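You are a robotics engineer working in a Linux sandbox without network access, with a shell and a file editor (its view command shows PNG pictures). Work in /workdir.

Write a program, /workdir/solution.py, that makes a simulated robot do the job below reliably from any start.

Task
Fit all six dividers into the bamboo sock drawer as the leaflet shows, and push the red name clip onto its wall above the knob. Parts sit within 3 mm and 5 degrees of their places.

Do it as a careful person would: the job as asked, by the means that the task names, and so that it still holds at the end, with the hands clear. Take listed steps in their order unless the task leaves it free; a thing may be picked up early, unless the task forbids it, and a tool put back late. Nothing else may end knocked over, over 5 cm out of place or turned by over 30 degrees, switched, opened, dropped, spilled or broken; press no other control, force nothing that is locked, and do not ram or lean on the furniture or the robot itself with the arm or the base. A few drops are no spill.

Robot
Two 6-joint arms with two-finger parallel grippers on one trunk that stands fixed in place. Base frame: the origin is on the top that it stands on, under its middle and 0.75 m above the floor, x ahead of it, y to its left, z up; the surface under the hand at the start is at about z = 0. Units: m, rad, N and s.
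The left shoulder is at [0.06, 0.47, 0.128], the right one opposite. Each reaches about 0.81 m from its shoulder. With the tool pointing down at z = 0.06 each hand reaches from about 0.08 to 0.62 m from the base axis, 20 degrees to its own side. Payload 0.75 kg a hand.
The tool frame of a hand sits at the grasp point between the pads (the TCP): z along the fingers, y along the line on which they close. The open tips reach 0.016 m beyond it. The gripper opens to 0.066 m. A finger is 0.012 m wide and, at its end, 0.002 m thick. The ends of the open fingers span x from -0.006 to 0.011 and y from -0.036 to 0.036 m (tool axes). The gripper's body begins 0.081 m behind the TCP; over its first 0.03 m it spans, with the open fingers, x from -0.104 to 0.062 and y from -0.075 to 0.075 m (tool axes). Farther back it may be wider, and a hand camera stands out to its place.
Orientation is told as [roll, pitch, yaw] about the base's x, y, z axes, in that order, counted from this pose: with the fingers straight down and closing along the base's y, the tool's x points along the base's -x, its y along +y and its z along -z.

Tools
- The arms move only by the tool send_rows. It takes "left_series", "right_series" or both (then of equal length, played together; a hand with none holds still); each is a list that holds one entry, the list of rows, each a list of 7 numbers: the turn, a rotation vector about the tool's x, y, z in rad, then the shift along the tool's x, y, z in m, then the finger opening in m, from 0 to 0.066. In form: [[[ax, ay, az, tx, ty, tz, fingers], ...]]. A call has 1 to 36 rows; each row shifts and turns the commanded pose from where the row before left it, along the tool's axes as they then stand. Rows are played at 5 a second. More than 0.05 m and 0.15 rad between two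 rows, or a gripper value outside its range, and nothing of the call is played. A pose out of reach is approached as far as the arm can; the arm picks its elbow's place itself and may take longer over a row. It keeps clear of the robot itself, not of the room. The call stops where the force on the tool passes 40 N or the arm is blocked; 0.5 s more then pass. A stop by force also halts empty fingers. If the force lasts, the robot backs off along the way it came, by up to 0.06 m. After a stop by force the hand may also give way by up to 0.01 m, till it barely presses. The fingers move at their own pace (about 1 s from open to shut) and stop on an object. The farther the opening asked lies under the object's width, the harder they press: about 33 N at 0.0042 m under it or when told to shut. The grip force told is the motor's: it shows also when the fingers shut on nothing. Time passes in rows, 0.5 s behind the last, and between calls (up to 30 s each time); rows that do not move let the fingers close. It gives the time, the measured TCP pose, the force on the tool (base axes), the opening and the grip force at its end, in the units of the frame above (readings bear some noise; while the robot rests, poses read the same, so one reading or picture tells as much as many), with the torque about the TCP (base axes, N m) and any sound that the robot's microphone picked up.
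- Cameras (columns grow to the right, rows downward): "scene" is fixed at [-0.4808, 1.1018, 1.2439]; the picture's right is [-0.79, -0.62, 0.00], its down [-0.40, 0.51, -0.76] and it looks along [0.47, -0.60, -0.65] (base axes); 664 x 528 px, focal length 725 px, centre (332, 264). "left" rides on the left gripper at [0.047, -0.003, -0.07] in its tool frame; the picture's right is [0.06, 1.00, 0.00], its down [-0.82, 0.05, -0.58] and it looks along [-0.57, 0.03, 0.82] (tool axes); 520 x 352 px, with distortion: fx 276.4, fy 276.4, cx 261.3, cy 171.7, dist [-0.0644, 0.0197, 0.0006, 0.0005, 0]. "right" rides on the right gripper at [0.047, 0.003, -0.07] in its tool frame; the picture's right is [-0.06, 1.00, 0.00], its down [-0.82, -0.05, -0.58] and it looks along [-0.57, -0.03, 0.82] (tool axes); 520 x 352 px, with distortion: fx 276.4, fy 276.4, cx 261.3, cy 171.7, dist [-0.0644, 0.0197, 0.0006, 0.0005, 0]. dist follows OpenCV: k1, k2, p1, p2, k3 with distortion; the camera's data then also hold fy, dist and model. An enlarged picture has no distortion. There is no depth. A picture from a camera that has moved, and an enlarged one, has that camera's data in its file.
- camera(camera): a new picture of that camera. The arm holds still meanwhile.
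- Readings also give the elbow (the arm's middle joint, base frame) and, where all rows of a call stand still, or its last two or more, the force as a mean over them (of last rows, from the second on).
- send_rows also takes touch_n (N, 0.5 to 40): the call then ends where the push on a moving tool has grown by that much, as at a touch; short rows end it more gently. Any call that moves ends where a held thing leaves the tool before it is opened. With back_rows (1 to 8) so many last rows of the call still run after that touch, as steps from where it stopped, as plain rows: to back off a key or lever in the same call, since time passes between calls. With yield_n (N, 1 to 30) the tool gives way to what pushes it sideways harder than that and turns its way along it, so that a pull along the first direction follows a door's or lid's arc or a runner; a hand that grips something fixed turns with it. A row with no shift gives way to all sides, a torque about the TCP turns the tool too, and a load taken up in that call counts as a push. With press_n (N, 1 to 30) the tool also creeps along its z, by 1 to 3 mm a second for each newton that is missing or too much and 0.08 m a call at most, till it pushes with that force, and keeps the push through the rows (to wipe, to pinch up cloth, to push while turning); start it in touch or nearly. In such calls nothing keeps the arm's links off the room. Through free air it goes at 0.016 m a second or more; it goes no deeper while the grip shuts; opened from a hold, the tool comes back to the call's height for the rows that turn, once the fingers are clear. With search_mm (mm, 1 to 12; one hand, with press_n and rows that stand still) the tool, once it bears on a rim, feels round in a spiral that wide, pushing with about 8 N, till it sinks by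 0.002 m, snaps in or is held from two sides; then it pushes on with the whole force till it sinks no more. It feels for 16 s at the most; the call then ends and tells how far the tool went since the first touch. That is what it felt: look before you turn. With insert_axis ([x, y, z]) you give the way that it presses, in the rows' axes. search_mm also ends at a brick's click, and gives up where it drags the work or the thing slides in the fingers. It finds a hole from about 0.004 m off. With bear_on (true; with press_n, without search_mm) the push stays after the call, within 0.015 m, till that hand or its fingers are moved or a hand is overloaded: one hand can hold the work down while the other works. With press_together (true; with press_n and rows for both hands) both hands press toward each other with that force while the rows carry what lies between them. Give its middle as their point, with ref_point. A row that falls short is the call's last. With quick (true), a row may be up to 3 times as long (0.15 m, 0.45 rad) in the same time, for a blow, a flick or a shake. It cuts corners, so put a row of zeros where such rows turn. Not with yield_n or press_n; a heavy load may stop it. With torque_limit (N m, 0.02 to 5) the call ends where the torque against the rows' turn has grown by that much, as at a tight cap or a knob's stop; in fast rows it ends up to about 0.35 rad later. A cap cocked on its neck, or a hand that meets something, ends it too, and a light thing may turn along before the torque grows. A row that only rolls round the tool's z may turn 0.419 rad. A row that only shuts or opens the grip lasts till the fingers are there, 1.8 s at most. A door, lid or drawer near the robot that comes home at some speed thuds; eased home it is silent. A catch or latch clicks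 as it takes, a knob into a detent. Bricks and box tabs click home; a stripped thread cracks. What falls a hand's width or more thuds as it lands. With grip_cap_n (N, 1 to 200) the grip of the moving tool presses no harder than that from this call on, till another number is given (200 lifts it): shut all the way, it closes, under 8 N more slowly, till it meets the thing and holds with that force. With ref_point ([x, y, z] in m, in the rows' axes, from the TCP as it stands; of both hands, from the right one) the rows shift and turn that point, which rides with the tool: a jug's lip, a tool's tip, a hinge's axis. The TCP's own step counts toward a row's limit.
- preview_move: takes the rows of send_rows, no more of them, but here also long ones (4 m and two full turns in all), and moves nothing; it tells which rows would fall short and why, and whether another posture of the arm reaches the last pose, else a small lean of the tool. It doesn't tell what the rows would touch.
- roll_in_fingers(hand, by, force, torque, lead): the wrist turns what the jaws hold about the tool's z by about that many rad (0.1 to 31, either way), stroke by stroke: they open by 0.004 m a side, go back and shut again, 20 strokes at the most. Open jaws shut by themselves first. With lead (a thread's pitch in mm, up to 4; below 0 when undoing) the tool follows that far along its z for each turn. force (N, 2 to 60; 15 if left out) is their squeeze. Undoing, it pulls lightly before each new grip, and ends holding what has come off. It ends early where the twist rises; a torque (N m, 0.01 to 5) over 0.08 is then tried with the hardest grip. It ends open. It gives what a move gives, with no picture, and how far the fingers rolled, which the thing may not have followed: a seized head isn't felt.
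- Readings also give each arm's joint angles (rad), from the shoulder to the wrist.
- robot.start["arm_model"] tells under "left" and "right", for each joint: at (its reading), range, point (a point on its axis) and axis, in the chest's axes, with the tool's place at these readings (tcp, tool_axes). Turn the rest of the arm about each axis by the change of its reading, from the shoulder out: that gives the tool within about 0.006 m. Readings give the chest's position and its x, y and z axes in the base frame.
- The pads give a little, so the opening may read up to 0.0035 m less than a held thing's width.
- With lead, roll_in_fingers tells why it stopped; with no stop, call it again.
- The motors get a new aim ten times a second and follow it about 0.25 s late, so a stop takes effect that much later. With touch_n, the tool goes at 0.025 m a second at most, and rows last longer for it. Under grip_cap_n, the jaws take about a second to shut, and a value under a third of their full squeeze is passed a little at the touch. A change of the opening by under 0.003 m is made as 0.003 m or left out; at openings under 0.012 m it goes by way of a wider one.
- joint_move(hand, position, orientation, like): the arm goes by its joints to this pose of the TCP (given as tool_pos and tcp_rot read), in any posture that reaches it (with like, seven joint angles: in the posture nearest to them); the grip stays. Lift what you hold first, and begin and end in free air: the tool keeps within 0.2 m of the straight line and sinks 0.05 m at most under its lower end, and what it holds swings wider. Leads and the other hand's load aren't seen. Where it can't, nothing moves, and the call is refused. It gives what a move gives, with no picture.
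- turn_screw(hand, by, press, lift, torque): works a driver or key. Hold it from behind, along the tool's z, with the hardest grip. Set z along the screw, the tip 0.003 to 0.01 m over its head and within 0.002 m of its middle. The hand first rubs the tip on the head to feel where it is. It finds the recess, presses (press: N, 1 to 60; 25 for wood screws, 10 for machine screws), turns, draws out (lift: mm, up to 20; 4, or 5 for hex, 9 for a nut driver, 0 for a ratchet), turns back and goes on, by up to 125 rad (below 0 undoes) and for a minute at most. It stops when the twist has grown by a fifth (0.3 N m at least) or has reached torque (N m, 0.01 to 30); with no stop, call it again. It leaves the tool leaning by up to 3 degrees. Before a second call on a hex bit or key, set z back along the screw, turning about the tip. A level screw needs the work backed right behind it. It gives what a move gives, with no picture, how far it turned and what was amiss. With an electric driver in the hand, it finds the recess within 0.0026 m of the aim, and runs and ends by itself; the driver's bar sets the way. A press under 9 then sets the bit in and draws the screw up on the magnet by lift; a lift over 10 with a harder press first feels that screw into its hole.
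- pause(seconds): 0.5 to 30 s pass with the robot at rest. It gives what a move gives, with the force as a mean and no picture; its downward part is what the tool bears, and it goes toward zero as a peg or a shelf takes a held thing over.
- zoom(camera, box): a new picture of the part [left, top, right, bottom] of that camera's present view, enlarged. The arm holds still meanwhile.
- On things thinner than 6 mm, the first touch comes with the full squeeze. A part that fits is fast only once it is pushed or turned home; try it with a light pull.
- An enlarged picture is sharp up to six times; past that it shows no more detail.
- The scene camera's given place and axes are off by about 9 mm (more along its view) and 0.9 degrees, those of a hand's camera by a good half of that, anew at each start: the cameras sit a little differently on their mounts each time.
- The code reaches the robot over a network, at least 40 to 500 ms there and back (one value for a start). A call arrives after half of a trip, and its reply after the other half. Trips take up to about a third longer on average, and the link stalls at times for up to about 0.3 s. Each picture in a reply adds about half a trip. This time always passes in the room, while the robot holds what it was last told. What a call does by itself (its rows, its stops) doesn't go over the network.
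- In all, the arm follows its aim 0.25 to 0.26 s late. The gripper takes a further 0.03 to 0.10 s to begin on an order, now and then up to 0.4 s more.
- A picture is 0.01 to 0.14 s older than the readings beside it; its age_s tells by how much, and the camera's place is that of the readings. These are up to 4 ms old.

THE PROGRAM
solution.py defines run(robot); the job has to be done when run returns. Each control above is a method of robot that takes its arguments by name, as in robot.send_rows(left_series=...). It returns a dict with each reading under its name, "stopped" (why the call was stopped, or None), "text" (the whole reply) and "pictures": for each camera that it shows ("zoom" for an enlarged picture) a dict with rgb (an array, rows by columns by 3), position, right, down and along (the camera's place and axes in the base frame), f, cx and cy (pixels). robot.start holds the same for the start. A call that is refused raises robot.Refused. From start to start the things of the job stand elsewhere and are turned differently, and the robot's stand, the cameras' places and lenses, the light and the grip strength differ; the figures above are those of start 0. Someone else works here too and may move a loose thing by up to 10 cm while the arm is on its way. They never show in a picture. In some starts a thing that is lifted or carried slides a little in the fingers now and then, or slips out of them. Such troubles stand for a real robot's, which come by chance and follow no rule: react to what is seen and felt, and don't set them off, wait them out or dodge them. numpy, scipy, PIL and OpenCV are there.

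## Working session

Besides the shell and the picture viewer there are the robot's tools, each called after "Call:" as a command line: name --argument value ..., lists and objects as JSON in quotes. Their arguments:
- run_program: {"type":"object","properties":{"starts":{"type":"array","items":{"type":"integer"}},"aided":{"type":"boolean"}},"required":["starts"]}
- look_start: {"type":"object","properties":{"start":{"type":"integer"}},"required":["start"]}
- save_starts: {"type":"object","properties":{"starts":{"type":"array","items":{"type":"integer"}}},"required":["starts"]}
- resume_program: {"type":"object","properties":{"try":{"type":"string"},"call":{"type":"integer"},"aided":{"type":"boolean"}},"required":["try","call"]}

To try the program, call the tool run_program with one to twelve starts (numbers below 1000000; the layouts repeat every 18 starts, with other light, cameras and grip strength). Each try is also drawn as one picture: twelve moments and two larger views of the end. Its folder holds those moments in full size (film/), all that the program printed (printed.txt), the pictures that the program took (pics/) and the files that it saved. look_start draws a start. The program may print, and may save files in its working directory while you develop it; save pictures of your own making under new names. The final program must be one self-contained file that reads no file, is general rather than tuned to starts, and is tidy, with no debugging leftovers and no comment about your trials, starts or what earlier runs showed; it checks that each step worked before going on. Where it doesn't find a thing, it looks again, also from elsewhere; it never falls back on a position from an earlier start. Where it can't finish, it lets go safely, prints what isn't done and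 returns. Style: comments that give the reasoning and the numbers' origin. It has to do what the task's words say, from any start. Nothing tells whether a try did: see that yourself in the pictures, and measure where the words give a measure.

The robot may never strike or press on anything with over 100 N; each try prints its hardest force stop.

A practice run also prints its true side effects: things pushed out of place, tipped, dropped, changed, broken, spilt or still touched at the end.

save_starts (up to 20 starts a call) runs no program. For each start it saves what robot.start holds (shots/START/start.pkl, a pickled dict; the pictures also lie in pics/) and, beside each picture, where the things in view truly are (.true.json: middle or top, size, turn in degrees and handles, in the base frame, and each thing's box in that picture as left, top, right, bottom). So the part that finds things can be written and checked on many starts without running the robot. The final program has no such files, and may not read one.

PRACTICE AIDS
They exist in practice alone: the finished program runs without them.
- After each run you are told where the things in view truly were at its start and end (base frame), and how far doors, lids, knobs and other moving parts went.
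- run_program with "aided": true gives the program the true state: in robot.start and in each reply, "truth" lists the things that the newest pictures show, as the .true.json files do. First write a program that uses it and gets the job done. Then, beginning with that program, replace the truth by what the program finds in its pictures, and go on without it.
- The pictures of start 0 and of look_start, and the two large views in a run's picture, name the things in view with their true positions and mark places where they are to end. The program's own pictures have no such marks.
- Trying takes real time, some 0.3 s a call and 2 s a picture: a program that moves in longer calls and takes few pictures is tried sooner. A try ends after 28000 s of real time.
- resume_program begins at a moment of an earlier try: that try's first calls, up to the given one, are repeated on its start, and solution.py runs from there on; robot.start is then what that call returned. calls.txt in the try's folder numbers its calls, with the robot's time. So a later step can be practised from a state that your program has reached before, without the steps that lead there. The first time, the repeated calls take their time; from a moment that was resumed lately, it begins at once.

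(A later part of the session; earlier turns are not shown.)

```bash
cd /workdir && sed -n 1700,1959p solution.py
```

```text
            ways += [(cost + more, (arm, grip, step, how)) for more, step, how in steps]
        return cheapest(way for way in ways if way[0] < np.inf)


# ---------------------------------------------------------------------------------------------
# The job
# ---------------------------------------------------------------------------------------------

def ends_off(part, goal, height=0.0):
    """How far the part's two ends, so high above its foot, are from the goal's, in its axes."""
    ends = np.outer((-1, 1), (part.shape.half_length, 0, 0)) + (0, 0, height)
    return apply(inverse(goal) @ part.T, ends) - ends


class Job(Planner):
    """Does the leaflet's steps."""

    def __init__(self, robot):
        super().__init__(robot)
        self.troubles = Trouble, robot.Refused, ValueError  # the last: a fit with nothing to go by

    def take(self, arm, part, grip):
        """Grips a part where it rests or where the other hand holds it, unless it has moved."""
        giver, expected, arm.opening = self.holder(part), part.T, WIDE
        self.travel(arm, part.T @ inverse(grip) @ shift(z=-UP))
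        self.look([part], [arm, giver] if giver else [arm])
        if np.abs(ends_off(part, expected)).max() > 0.012:
            return
        goal = part.T @ inverse(grip)
        arm.set_fingers(min(width_in(part.shape, grip) + NARROW, WIDE))
        for stop in (goal @ shift(z=-0.025), goal):
            arm.line(stop)
            arm.trim(stop, within=MM)
        self.shut(arm, part)
        if giver:
            self.let_go(giver)
        else:
            arm.line(shift(z=LIFT) @ arm.tool())

    def shut(self, arm, part):
        arm.set_fingers(0.0)
        grip = squared(part.shape, inverse(arm.tool()) @ part.T)
        if not -3.7 * MM < arm.width - width_in(part.shape, grip) < 3 * MM:  # the pads give 3.5 mm
            raise Trouble('the grip missed it')
        arm.load, arm.grip = part, grip

    def release(self, arm):
        arm.load = None
        arm.set_fingers(arm.opening or min(arm.width + NARROW, WIDE))

    def let_go(self, arm):
        self.release(arm)
        arm.line(arm.tool() @ shift(z=-UP))

    def hand_over(self, giver, part, T, grip):
        taker = self.other(giver)
        self.travel(giver, T @ inverse(giver.grip))
        self.watch(taker, part)  # from the side first: on its way in, it sees the part edge-on
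        self.look([part], self.arms)
        self.take(taker, part, grip)

    def set_down(self, arm, part, T):
        self.travel(arm, shift(z=LIFT) @ T @ inverse(arm.grip))
        arm.line(shift(z=-MM) @ T @ inverse(arm.grip), pace=0.25)
        part.T = T
        self.let_go(arm)

    def insert(self, arm, part, seat):
        """Lines a held part up over its seat, lowers it in, presses it home and checks it."""
        entry = RIM - seat[2, 3]  # its height above its seat when it reaches the rim

        def goal(height=0.0):
            return self.drawer.T @ shift(z=height) @ seat

        def go(height):
            arm.line(goal(height) @ inverse(arm.grip), pace=0.2)

        def trim():
            arm.trim(goal() @ inverse(arm.grip), arm.grip)

        def creep(top, bottom):
            for height in np.arange(top - 4 * MM, bottom, -4 * MM):
                go(height)
                trim()

        def measure():
            self.look([self.drawer, part], self.arms, apply(goal(), part.shape.corners))
            return ends_off(part, goal())

        def line_up():
            for _ in range(4):
                trim()
                off = measure()
                if np.abs(off[:, :2]).max() < MM:  # the chamfers catch about 2.5 mm
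                    break
            return off[:, 2].mean()

        self.travel(arm, goal(entry + 0.025) @ inverse(arm.grip))
        self.watch(self.other(arm), part)
        for _ in range(4):
            measure()
            if not self.can(arm, part, goal(), arm.grip, entry):
                return  # it has slid too far in the fingers; the next step changes the grip
            go(entry + 6 * MM)
            creep(line_up(), entry)
            go(entry - 7 * MM)
            if measure()[:, 2].max() < entry - 2.5 * MM:  # both ends have entered
                break
            go(entry + 0.02)
        else:
            raise Trouble('it does not go in')
        if part.shape is CLIP:  # nothing guides it along the wall
            creep(entry - 7 * MM, 2 * MM)
            line_up()
        go(-MM)
        for force in (12, 26):  # push fits take up to 24 N
            if measure()[:, 2].min() > 2 * MM or part.shape is CLIP and force < 20:
                arm.push_down(force)
        # The push, or letting go, may shift the clip along the wall. It is set right without
        # taking it off again, to a third of the task's 3 mm if that can be had.
        for limit in (1, 1, 1.3, 1.6) if part.shape is CLIP else ():
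            self.release(arm)
            if np.abs(measure()[:, 0]).max() < limit * MM:
                break
            self.shut(arm, part)
            go(4 * MM)
            line_up()
            go(-MM)
            trim()
        self.let_go(arm)
        arm.set_fingers(WIDE)
        measure()
        if self.seat_of(part, seat) is None:
            raise Trouble('it does not seem to sit in its place')

    def seat_of(self, part, place):
        """The place, turned as the part is, if it sits there. Only its top shows well. With that
        in place, the grooves hold a divider upright and along its length; for the clip, the
        task's 3 mm along the wall are cut by what the measurement may be off."""
        limits = np.array([2.2 if part.shape is CLIP else 8, 2.5, 2.7]) * MM
        for seat in (place, place @ turn(z=np.pi)):
            off = ends_off(part, self.drawer.T @ seat, part.shape.height)
            if not self.holder(part) and part.T[2, 2] > 0.99 and (np.abs(off) < limits).all():
                return seat
        return None

    def advance(self, part, place, leeway):
        """Takes the next step on a part's way to its place; False if there is no way."""
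        for arm, grip, step, how in self.ways(part, place, leeway):
            if step == 'fit':
                T = self.way_in(arm, part, grip, place)[0]
            else:
                T = (self.meeting if step == 'pass' else self.free_spot)(arm, part, grip, *how)
            if T is None:
                continue
            if not arm.load:
                self.take(arm, part, grip)
            elif step == 'fit':
                self.insert(arm, part, T)
            elif step == 'pass':
                self.hand_over(arm, part, T, *how)
            else:
                self.set_down(arm, part, T)
            return True
        return False

    def back_off(self):
        """Gets both hands out of wherever a failed step has left them."""
        reply = self.robot.pause(seconds=1)  # what has fallen comes to rest
        for arm in self.arms:
            arm.read(reply)
        for arm in sorted(self.arms, key=lambda each: each.load is not None):
            with contextlib.suppress(*self.troubles):
                room = arm.clearance(arm.q, self.obstacles(arm.load), WIDE)
                if room < 0.02 and arm.load:
                    arm.line(shift(z=max(0.11 - arm.load.corners()[:, 2].min(), 0)) @ arm.tool())
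                elif room < 0.02 or not arm.load and arm.width < NARROW:
                    self.let_go(arm)

    def put_away(self):
        """Sets down on the mat whatever a hand still holds."""
        for arm in self.arms:
            for roll in (0, np.pi / 2, -np.pi / 2, np.pi):
                with contextlib.suppress(*self.troubles):
                    T = self.free_spot(arm, arm.load, arm.grip, roll) if arm.load else None
                    if T is not None:
                        self.set_down(arm, arm.load, T)

    def fill(self, shape, place):
        """Gets a part of this shape to the place. After each mishap it takes stock and goes on."""
        self.mishaps, astray = 0, False
        for _ in range(30):
            try:
                if astray:
                    if self.mishaps % 3 == 0:  # the same grip keeps failing: start afresh
                        self.put_away()
                    self.survey()
                    astray = False
                parts = [part for part in self.loose() if part.shape is shape]
                for part in parts:
                    if self.seat_of(part, place) is not None:
                        self.seats[part] = self.seat_of(part, place)
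                        return True
                held = [part for part in parts if self.holder(part)]
                if not held:
                    for arm in self.arms:
                        arm.calibrate()
                # A fallen part may be in the others' way, so it comes first; then the nearest.
                parts.sort(key=lambda part: (part.upright(), np.linalg.norm(
                    part.middle() - self.drawer.middle())))
                if not any(self.advance(part, place, leeway)
                           for leeway in (0, 3, 6) for part in held or parts):
                    raise Trouble('no hand gets at it' if parts else 'it is not to be seen')
            except self.troubles as trouble:
                print(f'{NAMES[shape]}: {trouble}')
                self.back_off()
                self.mishaps, astray = self.mishaps + 1, True
                if self.mishaps == 8:
                    break
        return False

    def places(self):
        """In the leaflet's order. The short dividers stand on the right, so those nearest to the
        left arm go to the places that only it reaches."""
        for y in LONG_GROOVES:
            yield LONG, shift(0, y * MM, FLOOR)
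        shorts = [shift(x * MM, 0, FLOOR) @ turn(z=np.pi / 2) for x in SHORT_GROOVES]
        for place in sorted(shorts, key=lambda T: -(self.drawer.T @ T)[1, 3]):
            yield SHORT, place
        # The clip straddles wall and lining, and its back rests on the rim.
        yield CLIP, self.front() @ shift(0, -99.5 * MM, RIM - 23 * MM)

    def work(self):
        for _ in range(4):
            try:
                self.survey()
                if abs(self.knob_votes) < 0.4:  # what one fair view of a long wall gives
                    raise Trouble('the knob is not to be seen')
                break
            except self.troubles as trouble:
                print(f'first look round: {trouble}')
        else:
            return
        for shape, place in self.places():
            if not self.fill(shape, place):
                self.put_away()
                break
        for arm in self.arms:
            with contextlib.suppress(*self.troubles):
                self.park(arm)


def run(robot):
    """Does the job, and prints what is left undone."""
    job = Job(robot)
    job.work()
    for shape in (LONG, SHORT, CLIP):
        missing = PARTS.count(shape) - sum(part.shape is shape for part in job.seats)
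        if missing:
            print(f'Not done: {missing} x {NAMES[shape]} not fitted.')
```

```bash
cd /workdir && sed -n 1,24p solution.py; sed -n 95,255p solution.py; sed -n 935,1032p solution.py
```

```text
"""Fits six dividers into the sock drawer and pushes the name clip onto its front wall.

The leaflet's order: two long dividers (slots up), four short ones across them (slots down),
then the clip above the knob.

The grooves leave about a millimetre of play, while the arms are off by a centimetre and some
degrees. So everything rests on fitting the parts' known outlines to pictures: first to map
the table and to calibrate both arms, then to measure each held part against the drawer while
the free hand watches from the side.
"""
import contextlib
import functools
import itertools

import cv2
import numpy as np
from scipy.optimize import least_squares
from scipy.spatial.transform import Rotation

MM = 1e-3
DEG = np.pi / 180


class Trouble(Exception):
# What the things look like. Sizes are in mm, measured on the parts in enlarged pictures. Each
# thing's origin is the middle of its foot, with x along its length and z up.
# ---------------------------------------------------------------------------------------------

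# Typical RGB of each material's upward and sideward faces. Only the ratios between neighbouring
# faces are used, which neither exposure nor a colour cast changes.
COLOURS = {
    'beyond': ((150, 150, 140), (150, 150, 140)),
    'mat': ((125, 125, 125), (125, 125, 125)),
    'table': ((185, 135, 92), (150, 100, 60)),
    'ply': ((205, 160, 100), (150, 105, 60)),
    'block': ((140, 100, 70), (90, 60, 40)),
    'bamboo': ((245, 205, 125), (175, 125, 55)),
    'floor': ((220, 172, 102), (175, 125, 55)),
    'groove': ((140, 100, 50), (100, 65, 25)),
    'green': ((120, 200, 175), (55, 125, 105)),
    'white': ((235, 235, 235), (160, 160, 152)),
    'red': ((215, 90, 75), (150, 45, 40)),
    'hollow': ((120, 40, 35), (85, 25, 22)),
    'dark': ((55, 50, 47), (45, 42, 40)),
}
MATERIAL = {name: i for i, name in enumerate(COLOURS)}
# Log brightness, red against green and green against blue. The last two weigh more, because
# shadows hardly change them.
SHADE_AXES = np.array([[1 / 3, 1.5, 0], [1 / 3, -1.5, 1.2], [1 / 3, 0, -1.2]], np.float32)


def shade(rgb):
    return np.log(np.asarray(rgb, np.float32) + 12) @ SHADE_AXES


SHADES = shade(list(COLOURS.values()))

MAT_Z = 8.5 * MM                      # top of the work board, above the table
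RIM, FLOOR = 72 * MM, 12 * MM         # the drawer's, above its foot
LONG_GROOVES = (-32, 32)              # across the drawer; also the short dividers' slots
SHORT_GROOVES = (-93, -31, 31, 93)    # along the drawer; also the long dividers' slots
STEM = np.array([0, -107, 30]) * MM   # inside the knob's stem, just off the front wall


class Shape:
    """A solid made of boxes, with points a millimetre apart along its telling edges."""

    def __init__(self, boxes, edges=()):
        sides = np.array([box[:3] for box in boxes], float) * MM
        self.low, self.high = sides.min(2), sides.max(2)
        self.material = np.array([MATERIAL[box[3]] for box in boxes])
        self.corners = np.array(list(itertools.product(*zip(self.low.min(0), self.high.max(0)))))
        self.half_length, self.half_width, self.height = self.high.max(0)
        self.hues = SHADES[self.material[0], :, 1:]
        if edges:
            ends = np.array([[[v[k] if isinstance(v, tuple) else v for v in edge] for k in (0, 1)]
                             for edge in edges], float) * MM
            along = ends[:, 1] - ends[:, 0]
            counts = np.round(np.linalg.norm(along, axis=1) / MM).astype(int)
            edge = np.repeat(np.arange(len(edges)), counts)
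            self.count = counts[edge]
            self.rank = np.concatenate([np.arange(n) - n // 2 for n in counts])
            fraction = (self.rank + self.count // 2 + 0.5) / self.count
            self.points = ends[edge, 0] + fraction[:, None] * along[edge]
            self.tangents = unit(along[edge])
            self.axis = np.abs(self.tangents).argmax(1)


def drawer_shape():
    """330 x 210 x 72, on 4.5 mm feet; 6 mm walls with a 5 mm lining that has 6.2 mm grooves."""
    boxes, edges = [((-164, 164), (-104, 104), (4.5, 12), 'floor')], []
    walls = ((165, 105, SHORT_GROOVES, False), (105, 165, LONG_GROOVES, True))
    for (half, out, grooves, swap), s in itertools.product(walls, (-1, 1)):
        outer, back, inner = s * out, s * (out - 6), s * (out - 11)
        wall = [((-half, half), (outer, back), (4.5, 72), 'bamboo')]
        lines = [((2 - half, half - 2), outer, z) for z in (4.5, 72)]
        lines.append((s * half * (-1 if swap else 1), outer, (5, 70)))
        cuts = [6 - half] + [g + k * 3.1 for g in grooves for k in (-1, 1)] + [half - 6]
        for a, b in zip(cuts[::2], cuts[1::2]):
            wall.append(((a, b), (back, inner), (4.5, 72), 'bamboo'))
            lines += [((a + 7, b - 7), inner, z) for z in (12, 72)]
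        for g in grooves:  # a thin skin gives each groove its shadowed colour
            wall.append(((g - 3.1, g + 3.1), (back, back - s * 0.05), (12, 71.9), 'groove'))
            for k in (-1, 1):
                wall.append(((g + k * 3.1, g + k * 3.05), (back, inner + s * 0.05), (12, 71.9),
                             'groove'))
                lines.append((g + k * 3.1, inner, (16, 67)))
        boxes += [(b[1], b[0], *b[2:]) if swap else b for b in wall]
        edges += [(e[1], e[0], e[2]) if swap else e for e in lines]
    return Shape(boxes, edges)


def divider_shape(half, slots, slot_width, slots_up, material):
    """5 thick and 58 high, with slots 30 deep. Edges stop short of the chamfered corners."""
    back, root, mouth, way = (0, 28, 58, 1) if slots_up else (58, 30, 0, -1)
    flanks = [g + k * slot_width / 2 for g in slots for k in (-1, 1)]
    cuts = [-half] + flanks + [half]
    teeth = list(zip(cuts[::2], cuts[1::2]))
    boxes = [((-half, half), (-2.5, 2.5), (back, root), material)]
    boxes += [(tooth, (-2.5, 2.5), (0, 58), material) for tooth in teeth]
    edges = [(x, (-1.5, 1.5), 58) for x in (-half, half)]
    for y in (-2.5, 2.5):
        edges += [((4 - half, half - 4), y, back)] + [((a + 4, b - 4), y, mouth) for a, b in teeth]
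        edges += [(x, y, (5, 56)) for x in (-half, half)]
        edges += [(x, y, (root + 2 * way, mouth - 6 * way)) for x in flanks]
        edges += [((g - 2, g + 2), y, root) for g in slots]
    return Shape(boxes, edges)


def clip_shape():
    """A channel 48 x 18 x 26, open below, with a label of 40 x 15 on both sides."""
    boxes, edges = [((-24, 24), (-9, 9), (23, 26), 'red')], []
    for s in (-1, 1):
        boxes += [((-24, 24), (9 * s, 5.9 * s), (0, 26), 'red'),
                  ((-20, 20), (9 * s, 9.05 * s), (6, 21), 'white'),
                  ((-23.9, 23.9), (5.9 * s, 5.85 * s), (0.1, 23), 'hollow'),
                  ((-23.9, 23.9), (5.9 * s, 0), (22.95, 23), 'hollow')]
        edges += [((-23, 23), 9 * s, z) for z in (0, 26)]
        edges += [((-23, 23), 5.9 * s, 0), (24 * s, (-8, 8), 26)]
        edges += [((-19, 19), 9.05 * s, z) for z in (6, 21)] + [(24 * s, (-5, 5), 23)]
        for k in (-1, 1):
            edges += [(24 * k, 9 * s, (1, 25)), (24 * k, 5.9 * s, (4, 22)),
                      (20 * k, 9.05 * s, (7, 20))]
    return Shape(boxes, edges)


def board_shape():
    """A grey mat of 856 x 376 with a plywood border, and the table round it."""
    boxes = [((-428, 428), (-188, 188), (-1, 0), 'mat'),
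             ((-440, 440), (-200, 200), (-8.5, -1), 'ply'),
             ((-1200, 1200), (-450, 450), (-30, -8.5), 'table')]
    edges = [e for s in (-1, 1) for e in (((-425, 425), 188 * s, 0), (428 * s, (-185, 185), 0))]
    return Shape(boxes, edges)


def hand_shape(opening):
    """The gripper in its tool frame, a little oversize: it serves to tell what it hides."""
    boxes = [((-25, 25), (-78, 78), (-118, -76)), ((-35, 35), (-35, 35), (-230, -118)),
             ((-115, -35), (-30, 30), (-160, -90)), ((20, 66), (-11, 11), (-96, -84))]
    for s in (-1, 1):
        inner = opening / 2 / MM - 0.5
        boxes.append(((-32, 32), (s * inner, s * (inner + 24)), (-76, -45)))
        for back in (4, 8, 13, 19, 26, 34, 46, 62):  # the fingers taper toward their tips
            outer = inner + min(3 + 0.45 * back, 24)
            boxes.append(((-2.5 - 0.36 * back, 10 + 0.2 * back), (s * inner, s * outer),
                          (17 - back, 17 - 0.7 * back + 3)))
    return Shape([(*box, 'dark') for box in boxes])


DRAWER, CLIP, BOARD = drawer_shape(), clip_shape(), board_shape()
LONG = divider_shape(157.3, SHORT_GROOVES, 6.8, True, 'green')
SHORT = divider_shape(97.5, LONG_GROOVES, 6.4, False, 'white')
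NAMES = {BOARD: 'board', DRAWER: 'drawer', LONG: 'long divider', SHORT: 'short divider',
         CLIP: 'name clip'}
RACKS = {shape: Shape([((s * x - 12, s * x + 12), (-13, 13), (0, 12), 'block') for s in (-1, 1)])
         for shape, x in ((LONG, 100), (SHORT, 64))}  # the blocks in which the dividers stand
KNOB = Shape([((-15, 15), (-126, -105), (15, 45), 'dark')])
UPPER_ARM = Shape([((-30, 30), (-30, 30), (0, 300), 'dark'),
                   ((-60, 60), (-60, 60), (-90, 70), 'dark'),
                   ((-35, 85), (-56, 56), (245, 335), 'dark')])
FOREARM = Shape([((-30, 30), (-45, 45), (0, 330), 'dark')])


class Body:
    """A shape at a pose; distances to it count as shorter by berth."""
        gaps = [(body.distances(points) - radii).min() for body in obstacles]
        own_base = np.linalg.norm((points - self.shoulder)[:, :2], axis=1) - radii - 0.1
        return min(*gaps, own_base[:len(hand)].min())

    def friction(self, q):
        """Each joint's droop below its command, and the dead band round that (rad), as measured
        by comparing readings with commands. The shoulder's grow with the weight on it."""
        out = self.reaches(q)[0] - 0.45
        return (np.array([0, 22 + 58 * out, 5.5, 0, 0, 0]) * 1e-3,
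                np.array([3.4, 18 + 27 * out, 9, 2.5, 4, 4.3]) * 1e-3)

    def send(self, commands):
        """Plays joint commands as rows, 36 to a call."""
        for first in range(0, len(commands), 36):
            aims = [self.links(command)[2] for command in commands[first:first + 36]]
            steps = [inverse(a) @ b for a, b in zip([self.aim] + aims, aims)]
            rows = [np.r_[rotvec(T[:3, :3]), T[:3, 3], self.opening].tolist() for T in steps]
            reply, load = self.robot.send_rows(**{self.side + '_series': [rows]}), self.load
            self.read(reply)
            stopped = reply['stopped'] or 'out of reach' in reply['text'] and 'out of reach'
            self.aim = self.links(self.q)[2] if stopped else aims[-1]
            if self.load is not load:
                raise Trouble(f'it slipped out of the {self.side} hand')
            if stopped:
                raise Trouble(stopped)

    def take_up(self):
        """Rows count from the commanded pose (aim), which no reading tells. At the start and
        after a stop, a joint move to the spot sets it."""
        reply = self.robot.pause(seconds=0.5)
        self.read(reply)
        aim = self.links(self.q - self.friction(self.q)[0])[2]
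        angles = Rotation.from_matrix((aim @ DOWN)[:3, :3]).as_euler('xyz')
        self.read(self.robot.joint_move(hand=self.side, position=aim[:3, 3].tolist(),
                                        orientation=angles.tolist(),
                                        like=list(map(float, reply[self.side + '_joint angles']))))
        self.aim = aim

    def follow(self, path):
        """Moves through joint positions. Each command leads its joint by the dead band; the last
        one lies in the band's middle, where the joint doesn't creep."""
        commands, way, anchor = [], np.zeros(6), self.q
        for i, q in enumerate(path):
            ahead = path[min(i + 2, len(path) - 1)]
            moving = np.abs(ahead - anchor) > 0.001
            way = np.where(moving, np.sign(ahead - anchor), way)
            anchor = np.where(moving, ahead, anchor)
            droop, band = self.friction(q)
            commands.append(q - droop + band * way)
        self.send(commands + [commands[-1]] * 2 + [q - droop])

    def sweep(self, stops, pace=1.0):
        """Moves by the joints through the stops, with a soft start and end."""
        dense = np.concatenate([np.linspace(a, b, 12) for a, b in zip([self.q] + stops, stops)])
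        tools = [self.tool(q) for q in dense]
        rows = np.cumsum([0] + [rows_between(a, b) / pace for a, b in zip(tools, tools[1:])])
        at = ease(rows[-1]) * rows[-1]
        self.follow(list(np.transpose([np.interp(at, rows, joint) for joint in dense.T])))

    def line(self, goal, pace=0.4):
        """Moves the fingers straight to the goal."""
        start = self.tool()
        path = [self.solve(nudge(start, t * offset(goal, start)), margin=-0.04)
                for t in ease(rows_between(start, goal) / pace)]
        if any(q is None for q in path):
            raise Trouble(f'the {self.side} arm does not reach')
        self.follow(path)

    def trim(self, goal, point=np.eye(4), within=0.5 * MM):
        """Brings a point that rides with the tool exactly over its goal, at the right heading.

        Shoulder and elbow stick and slip by 2 mm, so they stay; the hand leans a little instead.
        The heading counts as its effect 15 cm out, at a long divider's end.
        """
        weights = np.array([1, 1, 0, 0.03, 0.03, 0.15])
        for _ in range(5):
            J = jacobian(lambda q: self.tool(q) @ point, self.q)[:, LIGHT_JOINTS] * weights[:, None]
            miss, step = offset(goal @ point, self.tool() @ point) * weights, np.zeros(6)
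            step[LIGHT_JOINTS] = np.linalg.solve(J.T @ J + 0.03 ** 2 * np.eye(4), J.T @ miss)
            if np.linalg.norm(miss[[0, 1, 5]]) < within:
                return
            droop, band = self.friction(self.q)
            command, way = self.joints(self.aim), np.sign(step)
            lead = np.clip((command + droop - self.q) * way, 0.7 * band, 2.5 * band)
            wanted = self.q - droop + lead * way + np.clip(step, -0.03, 0.03)
            self.send([np.where(np.abs(step) > 0.0005, wanted, command)])

    def push_down(self, force):
        """Presses straight down for a moment, by bending each joint's spring as that needs."""
        bend = -force * jacobian(self.tool, self.q)[2] / STIFFNESS
        for shares in ((0.2, 0.4, 0.6, 0.8, 1, 1, 1), (0.6, 0.3, 0)):
            self.send([self.q - self.friction(self.q)[0] + share * bend for share in shares])

    def set_fingers(self, opening):
        self.opening = opening
        self.send([self.joints(self.aim)] * 2)
```

```bash
cd /workdir && cat dev/mont.py | head -30; for s in 119 123; do ls runs/026_start$s/pics/*.png | tail -6; done; python3 - <<'E'
from PIL import Image
import glob
W=Image.new('RGB',(1800,900))
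for r,s in enumerate((119,123)):
    fs=sorted(glob.glob(f'/workdir/runs/026_start{s}/pics/*.png'))[-3:]
    for c,f in enumerate(fs):
        im=Image.open(f).convert('RGB'); print(f,im.size); im.thumbnail((600,450)); W.paste(im,(600*c,450*r))
W.save('/tmp/endclip.png')
E
cat shots/11/pics/000_scene.true.json | head -c 1500; echo; cat shots/15/pics/000_scene.true.json | head -c 600
```

```text
import sys
from PIL import Image
def mont(out, files, cols=3, rot=False, scale=1.0):
    ims=[Image.open(f).convert('RGB') if isinstance(f,str) else Image.fromarray(f) for f in files]
    if rot: ims=[i.rotate(180) for i in ims]
    if scale!=1: ims=[i.resize((int(i.width*scale),int(i.height*scale)),Image.LANCZOS) for i in ims]
    w=max(i.width for i in ims); h=max(i.height for i in ims)
    rows=(len(ims)+cols-1)//cols
    im=Image.new('RGB',(w*min(cols,len(ims)),h*rows))
    for j,i in enumerate(ims): im.paste(i,(w*(j%cols),h*(j//cols)))
    im.save(out)
if __name__=='__main__':
    a=sys.argv[1:]
    mont(a[0],a[4:],int(a[1]),int(a[2]),float(a[3]))
runs/026_start119/pics/461_zoom.png
runs/026_start119/pics/462_zoom.png
runs/026_start119/pics/463_zoom.png
runs/026_start119/pics/467_zoom.png
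runs/026_start119/pics/468_zoom.png
runs/026_start119/pics/469_zoom.png
runs/026_start123/pics/549_zoom.png
runs/026_start123/pics/550_zoom.png
runs/026_start123/pics/551_zoom.png
runs/026_start123/pics/555_zoom.png
runs/026_start123/pics/556_zoom.png
runs/026_start123/pics/557_zoom.png
/workdir/runs/026_start119/pics/467_zoom.png (664, 528)
/workdir/runs/026_start119/pics/468_zoom.png (520, 353)
/workdir/runs/026_start119/pics/469_zoom.png (520, 353)
/workdir/runs/026_start123/pics/555_zoom.png (664, 528)
/workdir/runs/026_start123/pics/556_zoom.png (520, 353)
/workdir/runs/026_start123/pics/557_zoom.png (520, 353)
{"time_s": 0.0, "things": [{"name": "bamboo sock drawer", "centre": [0.38, 0.164, 0.045], "size": [0.33, 0.23, 0.072], "yaw": 123.0, "tilt": 0, "foot_top_z": [0.009, 0.081], "box": [242, 207, 369, 361]}, {"name": "long divider", "centre": [0.392, 0.44, 0.038], "size": [0.315, 0.005, 0.058], "yaw": 0.0, "tilt": 0, "foot_top_z": [0.009, 0.067], "box": [134, 320, 271, 432]}, {"name": "long divider", "centre": [0.392, 0.385, 0.038], "size": [0.315, 0.005, 0.058], "yaw": 0.0, "tilt": 0, "foot_top_z": [0.009, 0.067], "box": [157, 301, 293, 409]}, {"name": "short divider", "centre": [0.352, -0.065, 0.038], "size": [0.195, 0.005, 0.058], "yaw": 0.0, "tilt": 0, "foot_top_z": [0.009, 0.067], "box": [356, 201, 427, 253]}, {"name": "short divider", "centre": [0.352, -0.11, 0.038], "size": [0.195, 0.005, 0.058], "yaw": 0.0, "tilt": 0, "foot_top_z": [0.009, 0.067], "box": [363, 184, 439, 241]}, {"name": "short divider", "centre": [0.352, -0.155, 0.038], "size": [0.195, 0.005, 0.058], "yaw": 0.0, "tilt": 0, "foot_top_z": [0.009, 0.067], "box": [372, 172, 451, 229]}, {"name": "short divider", "centre": [0.352, -0.2, 0.038], "size": [0.195, 0.005, 0.058], "yaw": 0.0, "tilt":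 0, "foot_top_z": [0.009, 0.067], "box": [383, 162, 462, 218]}, {"name": "red name clip", "centre": [0.421, 0.559, 0.022], "size": [0.048, 0.018, 0.026], "yaw": -82.0, "tilt": 0, "foot_top_z": [0.009, 0.035], "box": [124, 401, 153, 435]}, {"name": "grey work board", "centre": [0.392, 0.16, 0.01], "size": [0.88, 0.4, 0.02],
{"time_s": 0.0, "things": [{"name": "bamboo sock drawer", "centre": [0.438, 0.147, 0.045], "size": [0.33, 0.23, 0.072], "yaw": -86.0, "tilt": 0, "foot_top_z": [0.009, 0.081], "box": [171, 187, 367, 375]}, {"name": "long divider", "centre": [0.392, 0.39, 0.038], "size": [0.315, 0.005, 0.058], "yaw": 0.0, "tilt": 0, "foot_top_z": [0.009, 0.067], "box": [140, 332, 286, 446]}, {"name": "long divider", "centre": [0.392, 0.335, 0.038], "size": [0.315, 0.005, 0.058], "yaw": 0.0, "tilt": 0, "foot_top_z": [0.009, 0.067], "box": [162, 310, 306, 420]}, {"name": "short divider", "centre": [0.352, -0.115, 
```

View /tmp/endclip.png

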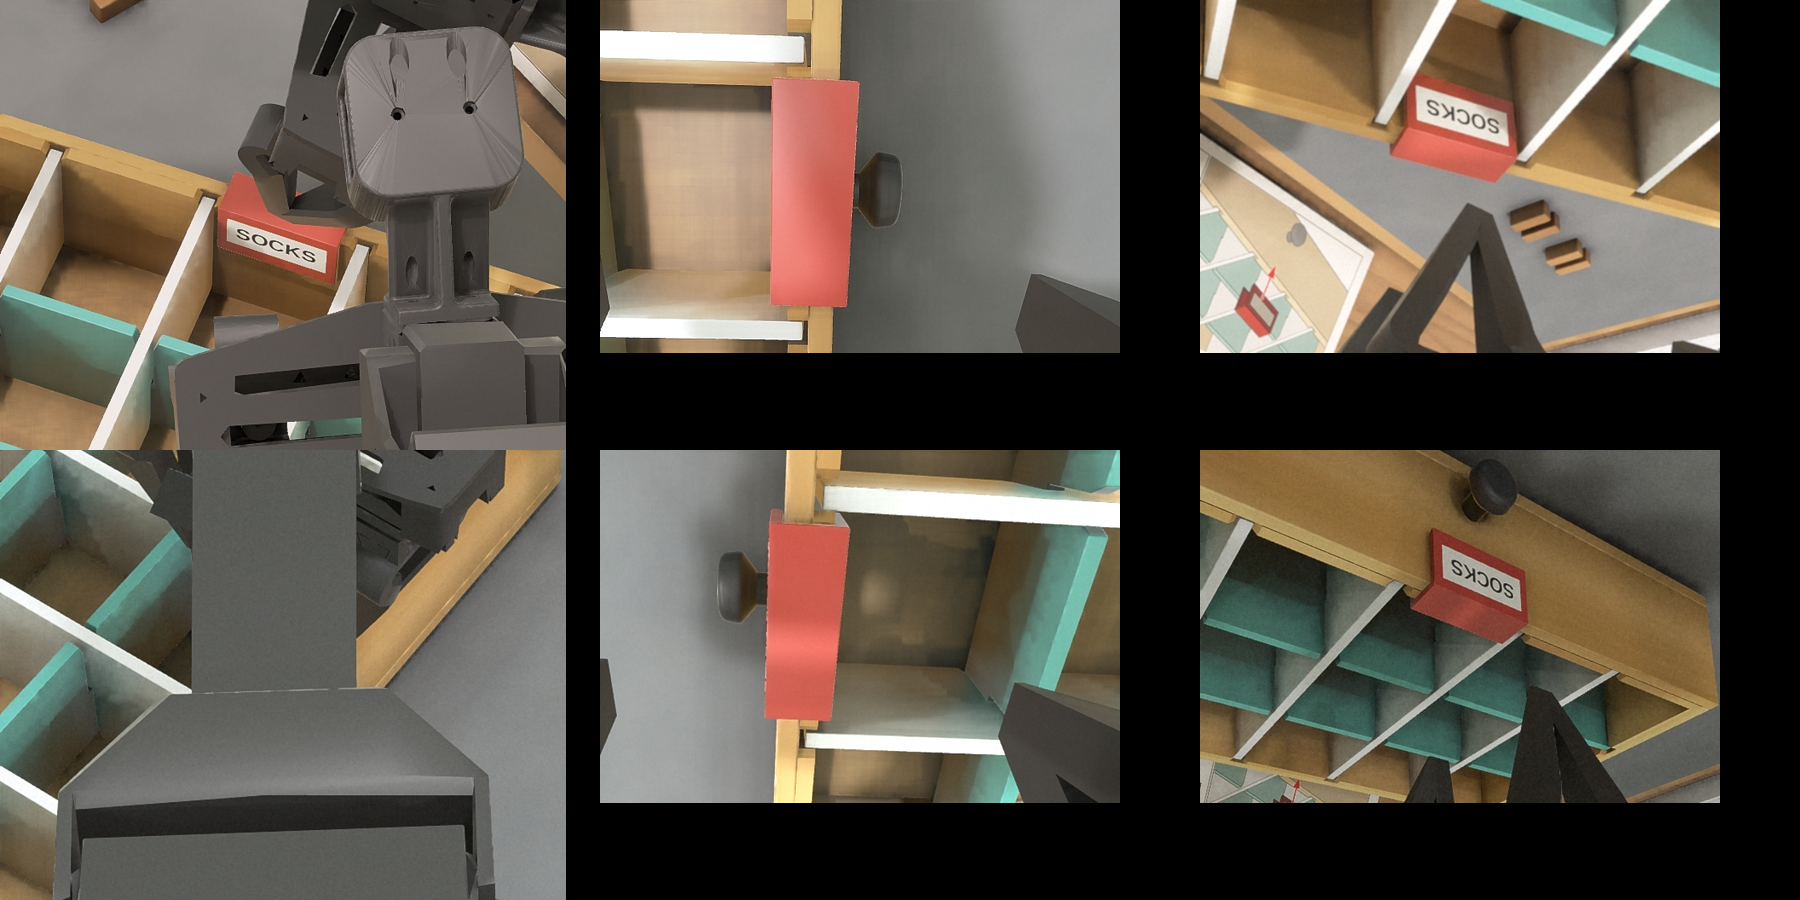

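```bash
cd /workdir && cmp solution.py final_v19.py && echo same; cat runs/026_start119/pics/468_zoom.json; echo; cat runs/026_start123/pics/556_zoom.json; python3 - <<'E'
from PIL import Image
W=Image.new('RGB',(1500,1059))
for i,(f,b) in enumerate((('runs/026_start119/pics/468_zoom.png',(70,0,320,353)),('runs/026_start123/pics/556_zoom.png',(110,0,360,353)))):
    W.paste(Image.open(f).convert('RGB').crop(b).resize((750,1059),Image.BICUBIC),(750*i,0))
W.save('/tmp/endclip2.png')
E
```

```text
same
{"position": [0.4446, 0.2215, 0.2217], "right": [0.7992, 0.5993, 0.0461], "down": [0.5446, -0.7546, 0.3659], "along": [0.2541, -0.2674, -0.9294], "f": 581.3, "cx": 224.4, "cy": 374.3, "age_s": 0.022}
{"position": [0.3445, 0.1961, 0.2206], "right": [0.9912, 0.1211, -0.0529], "down": [0.1292, -0.8015, 0.5839], "along": [0.0283, -0.5855, -0.8102], "f": 532.7, "cx": 197.0, "cy": 344.4, "age_s": 0.018}
```

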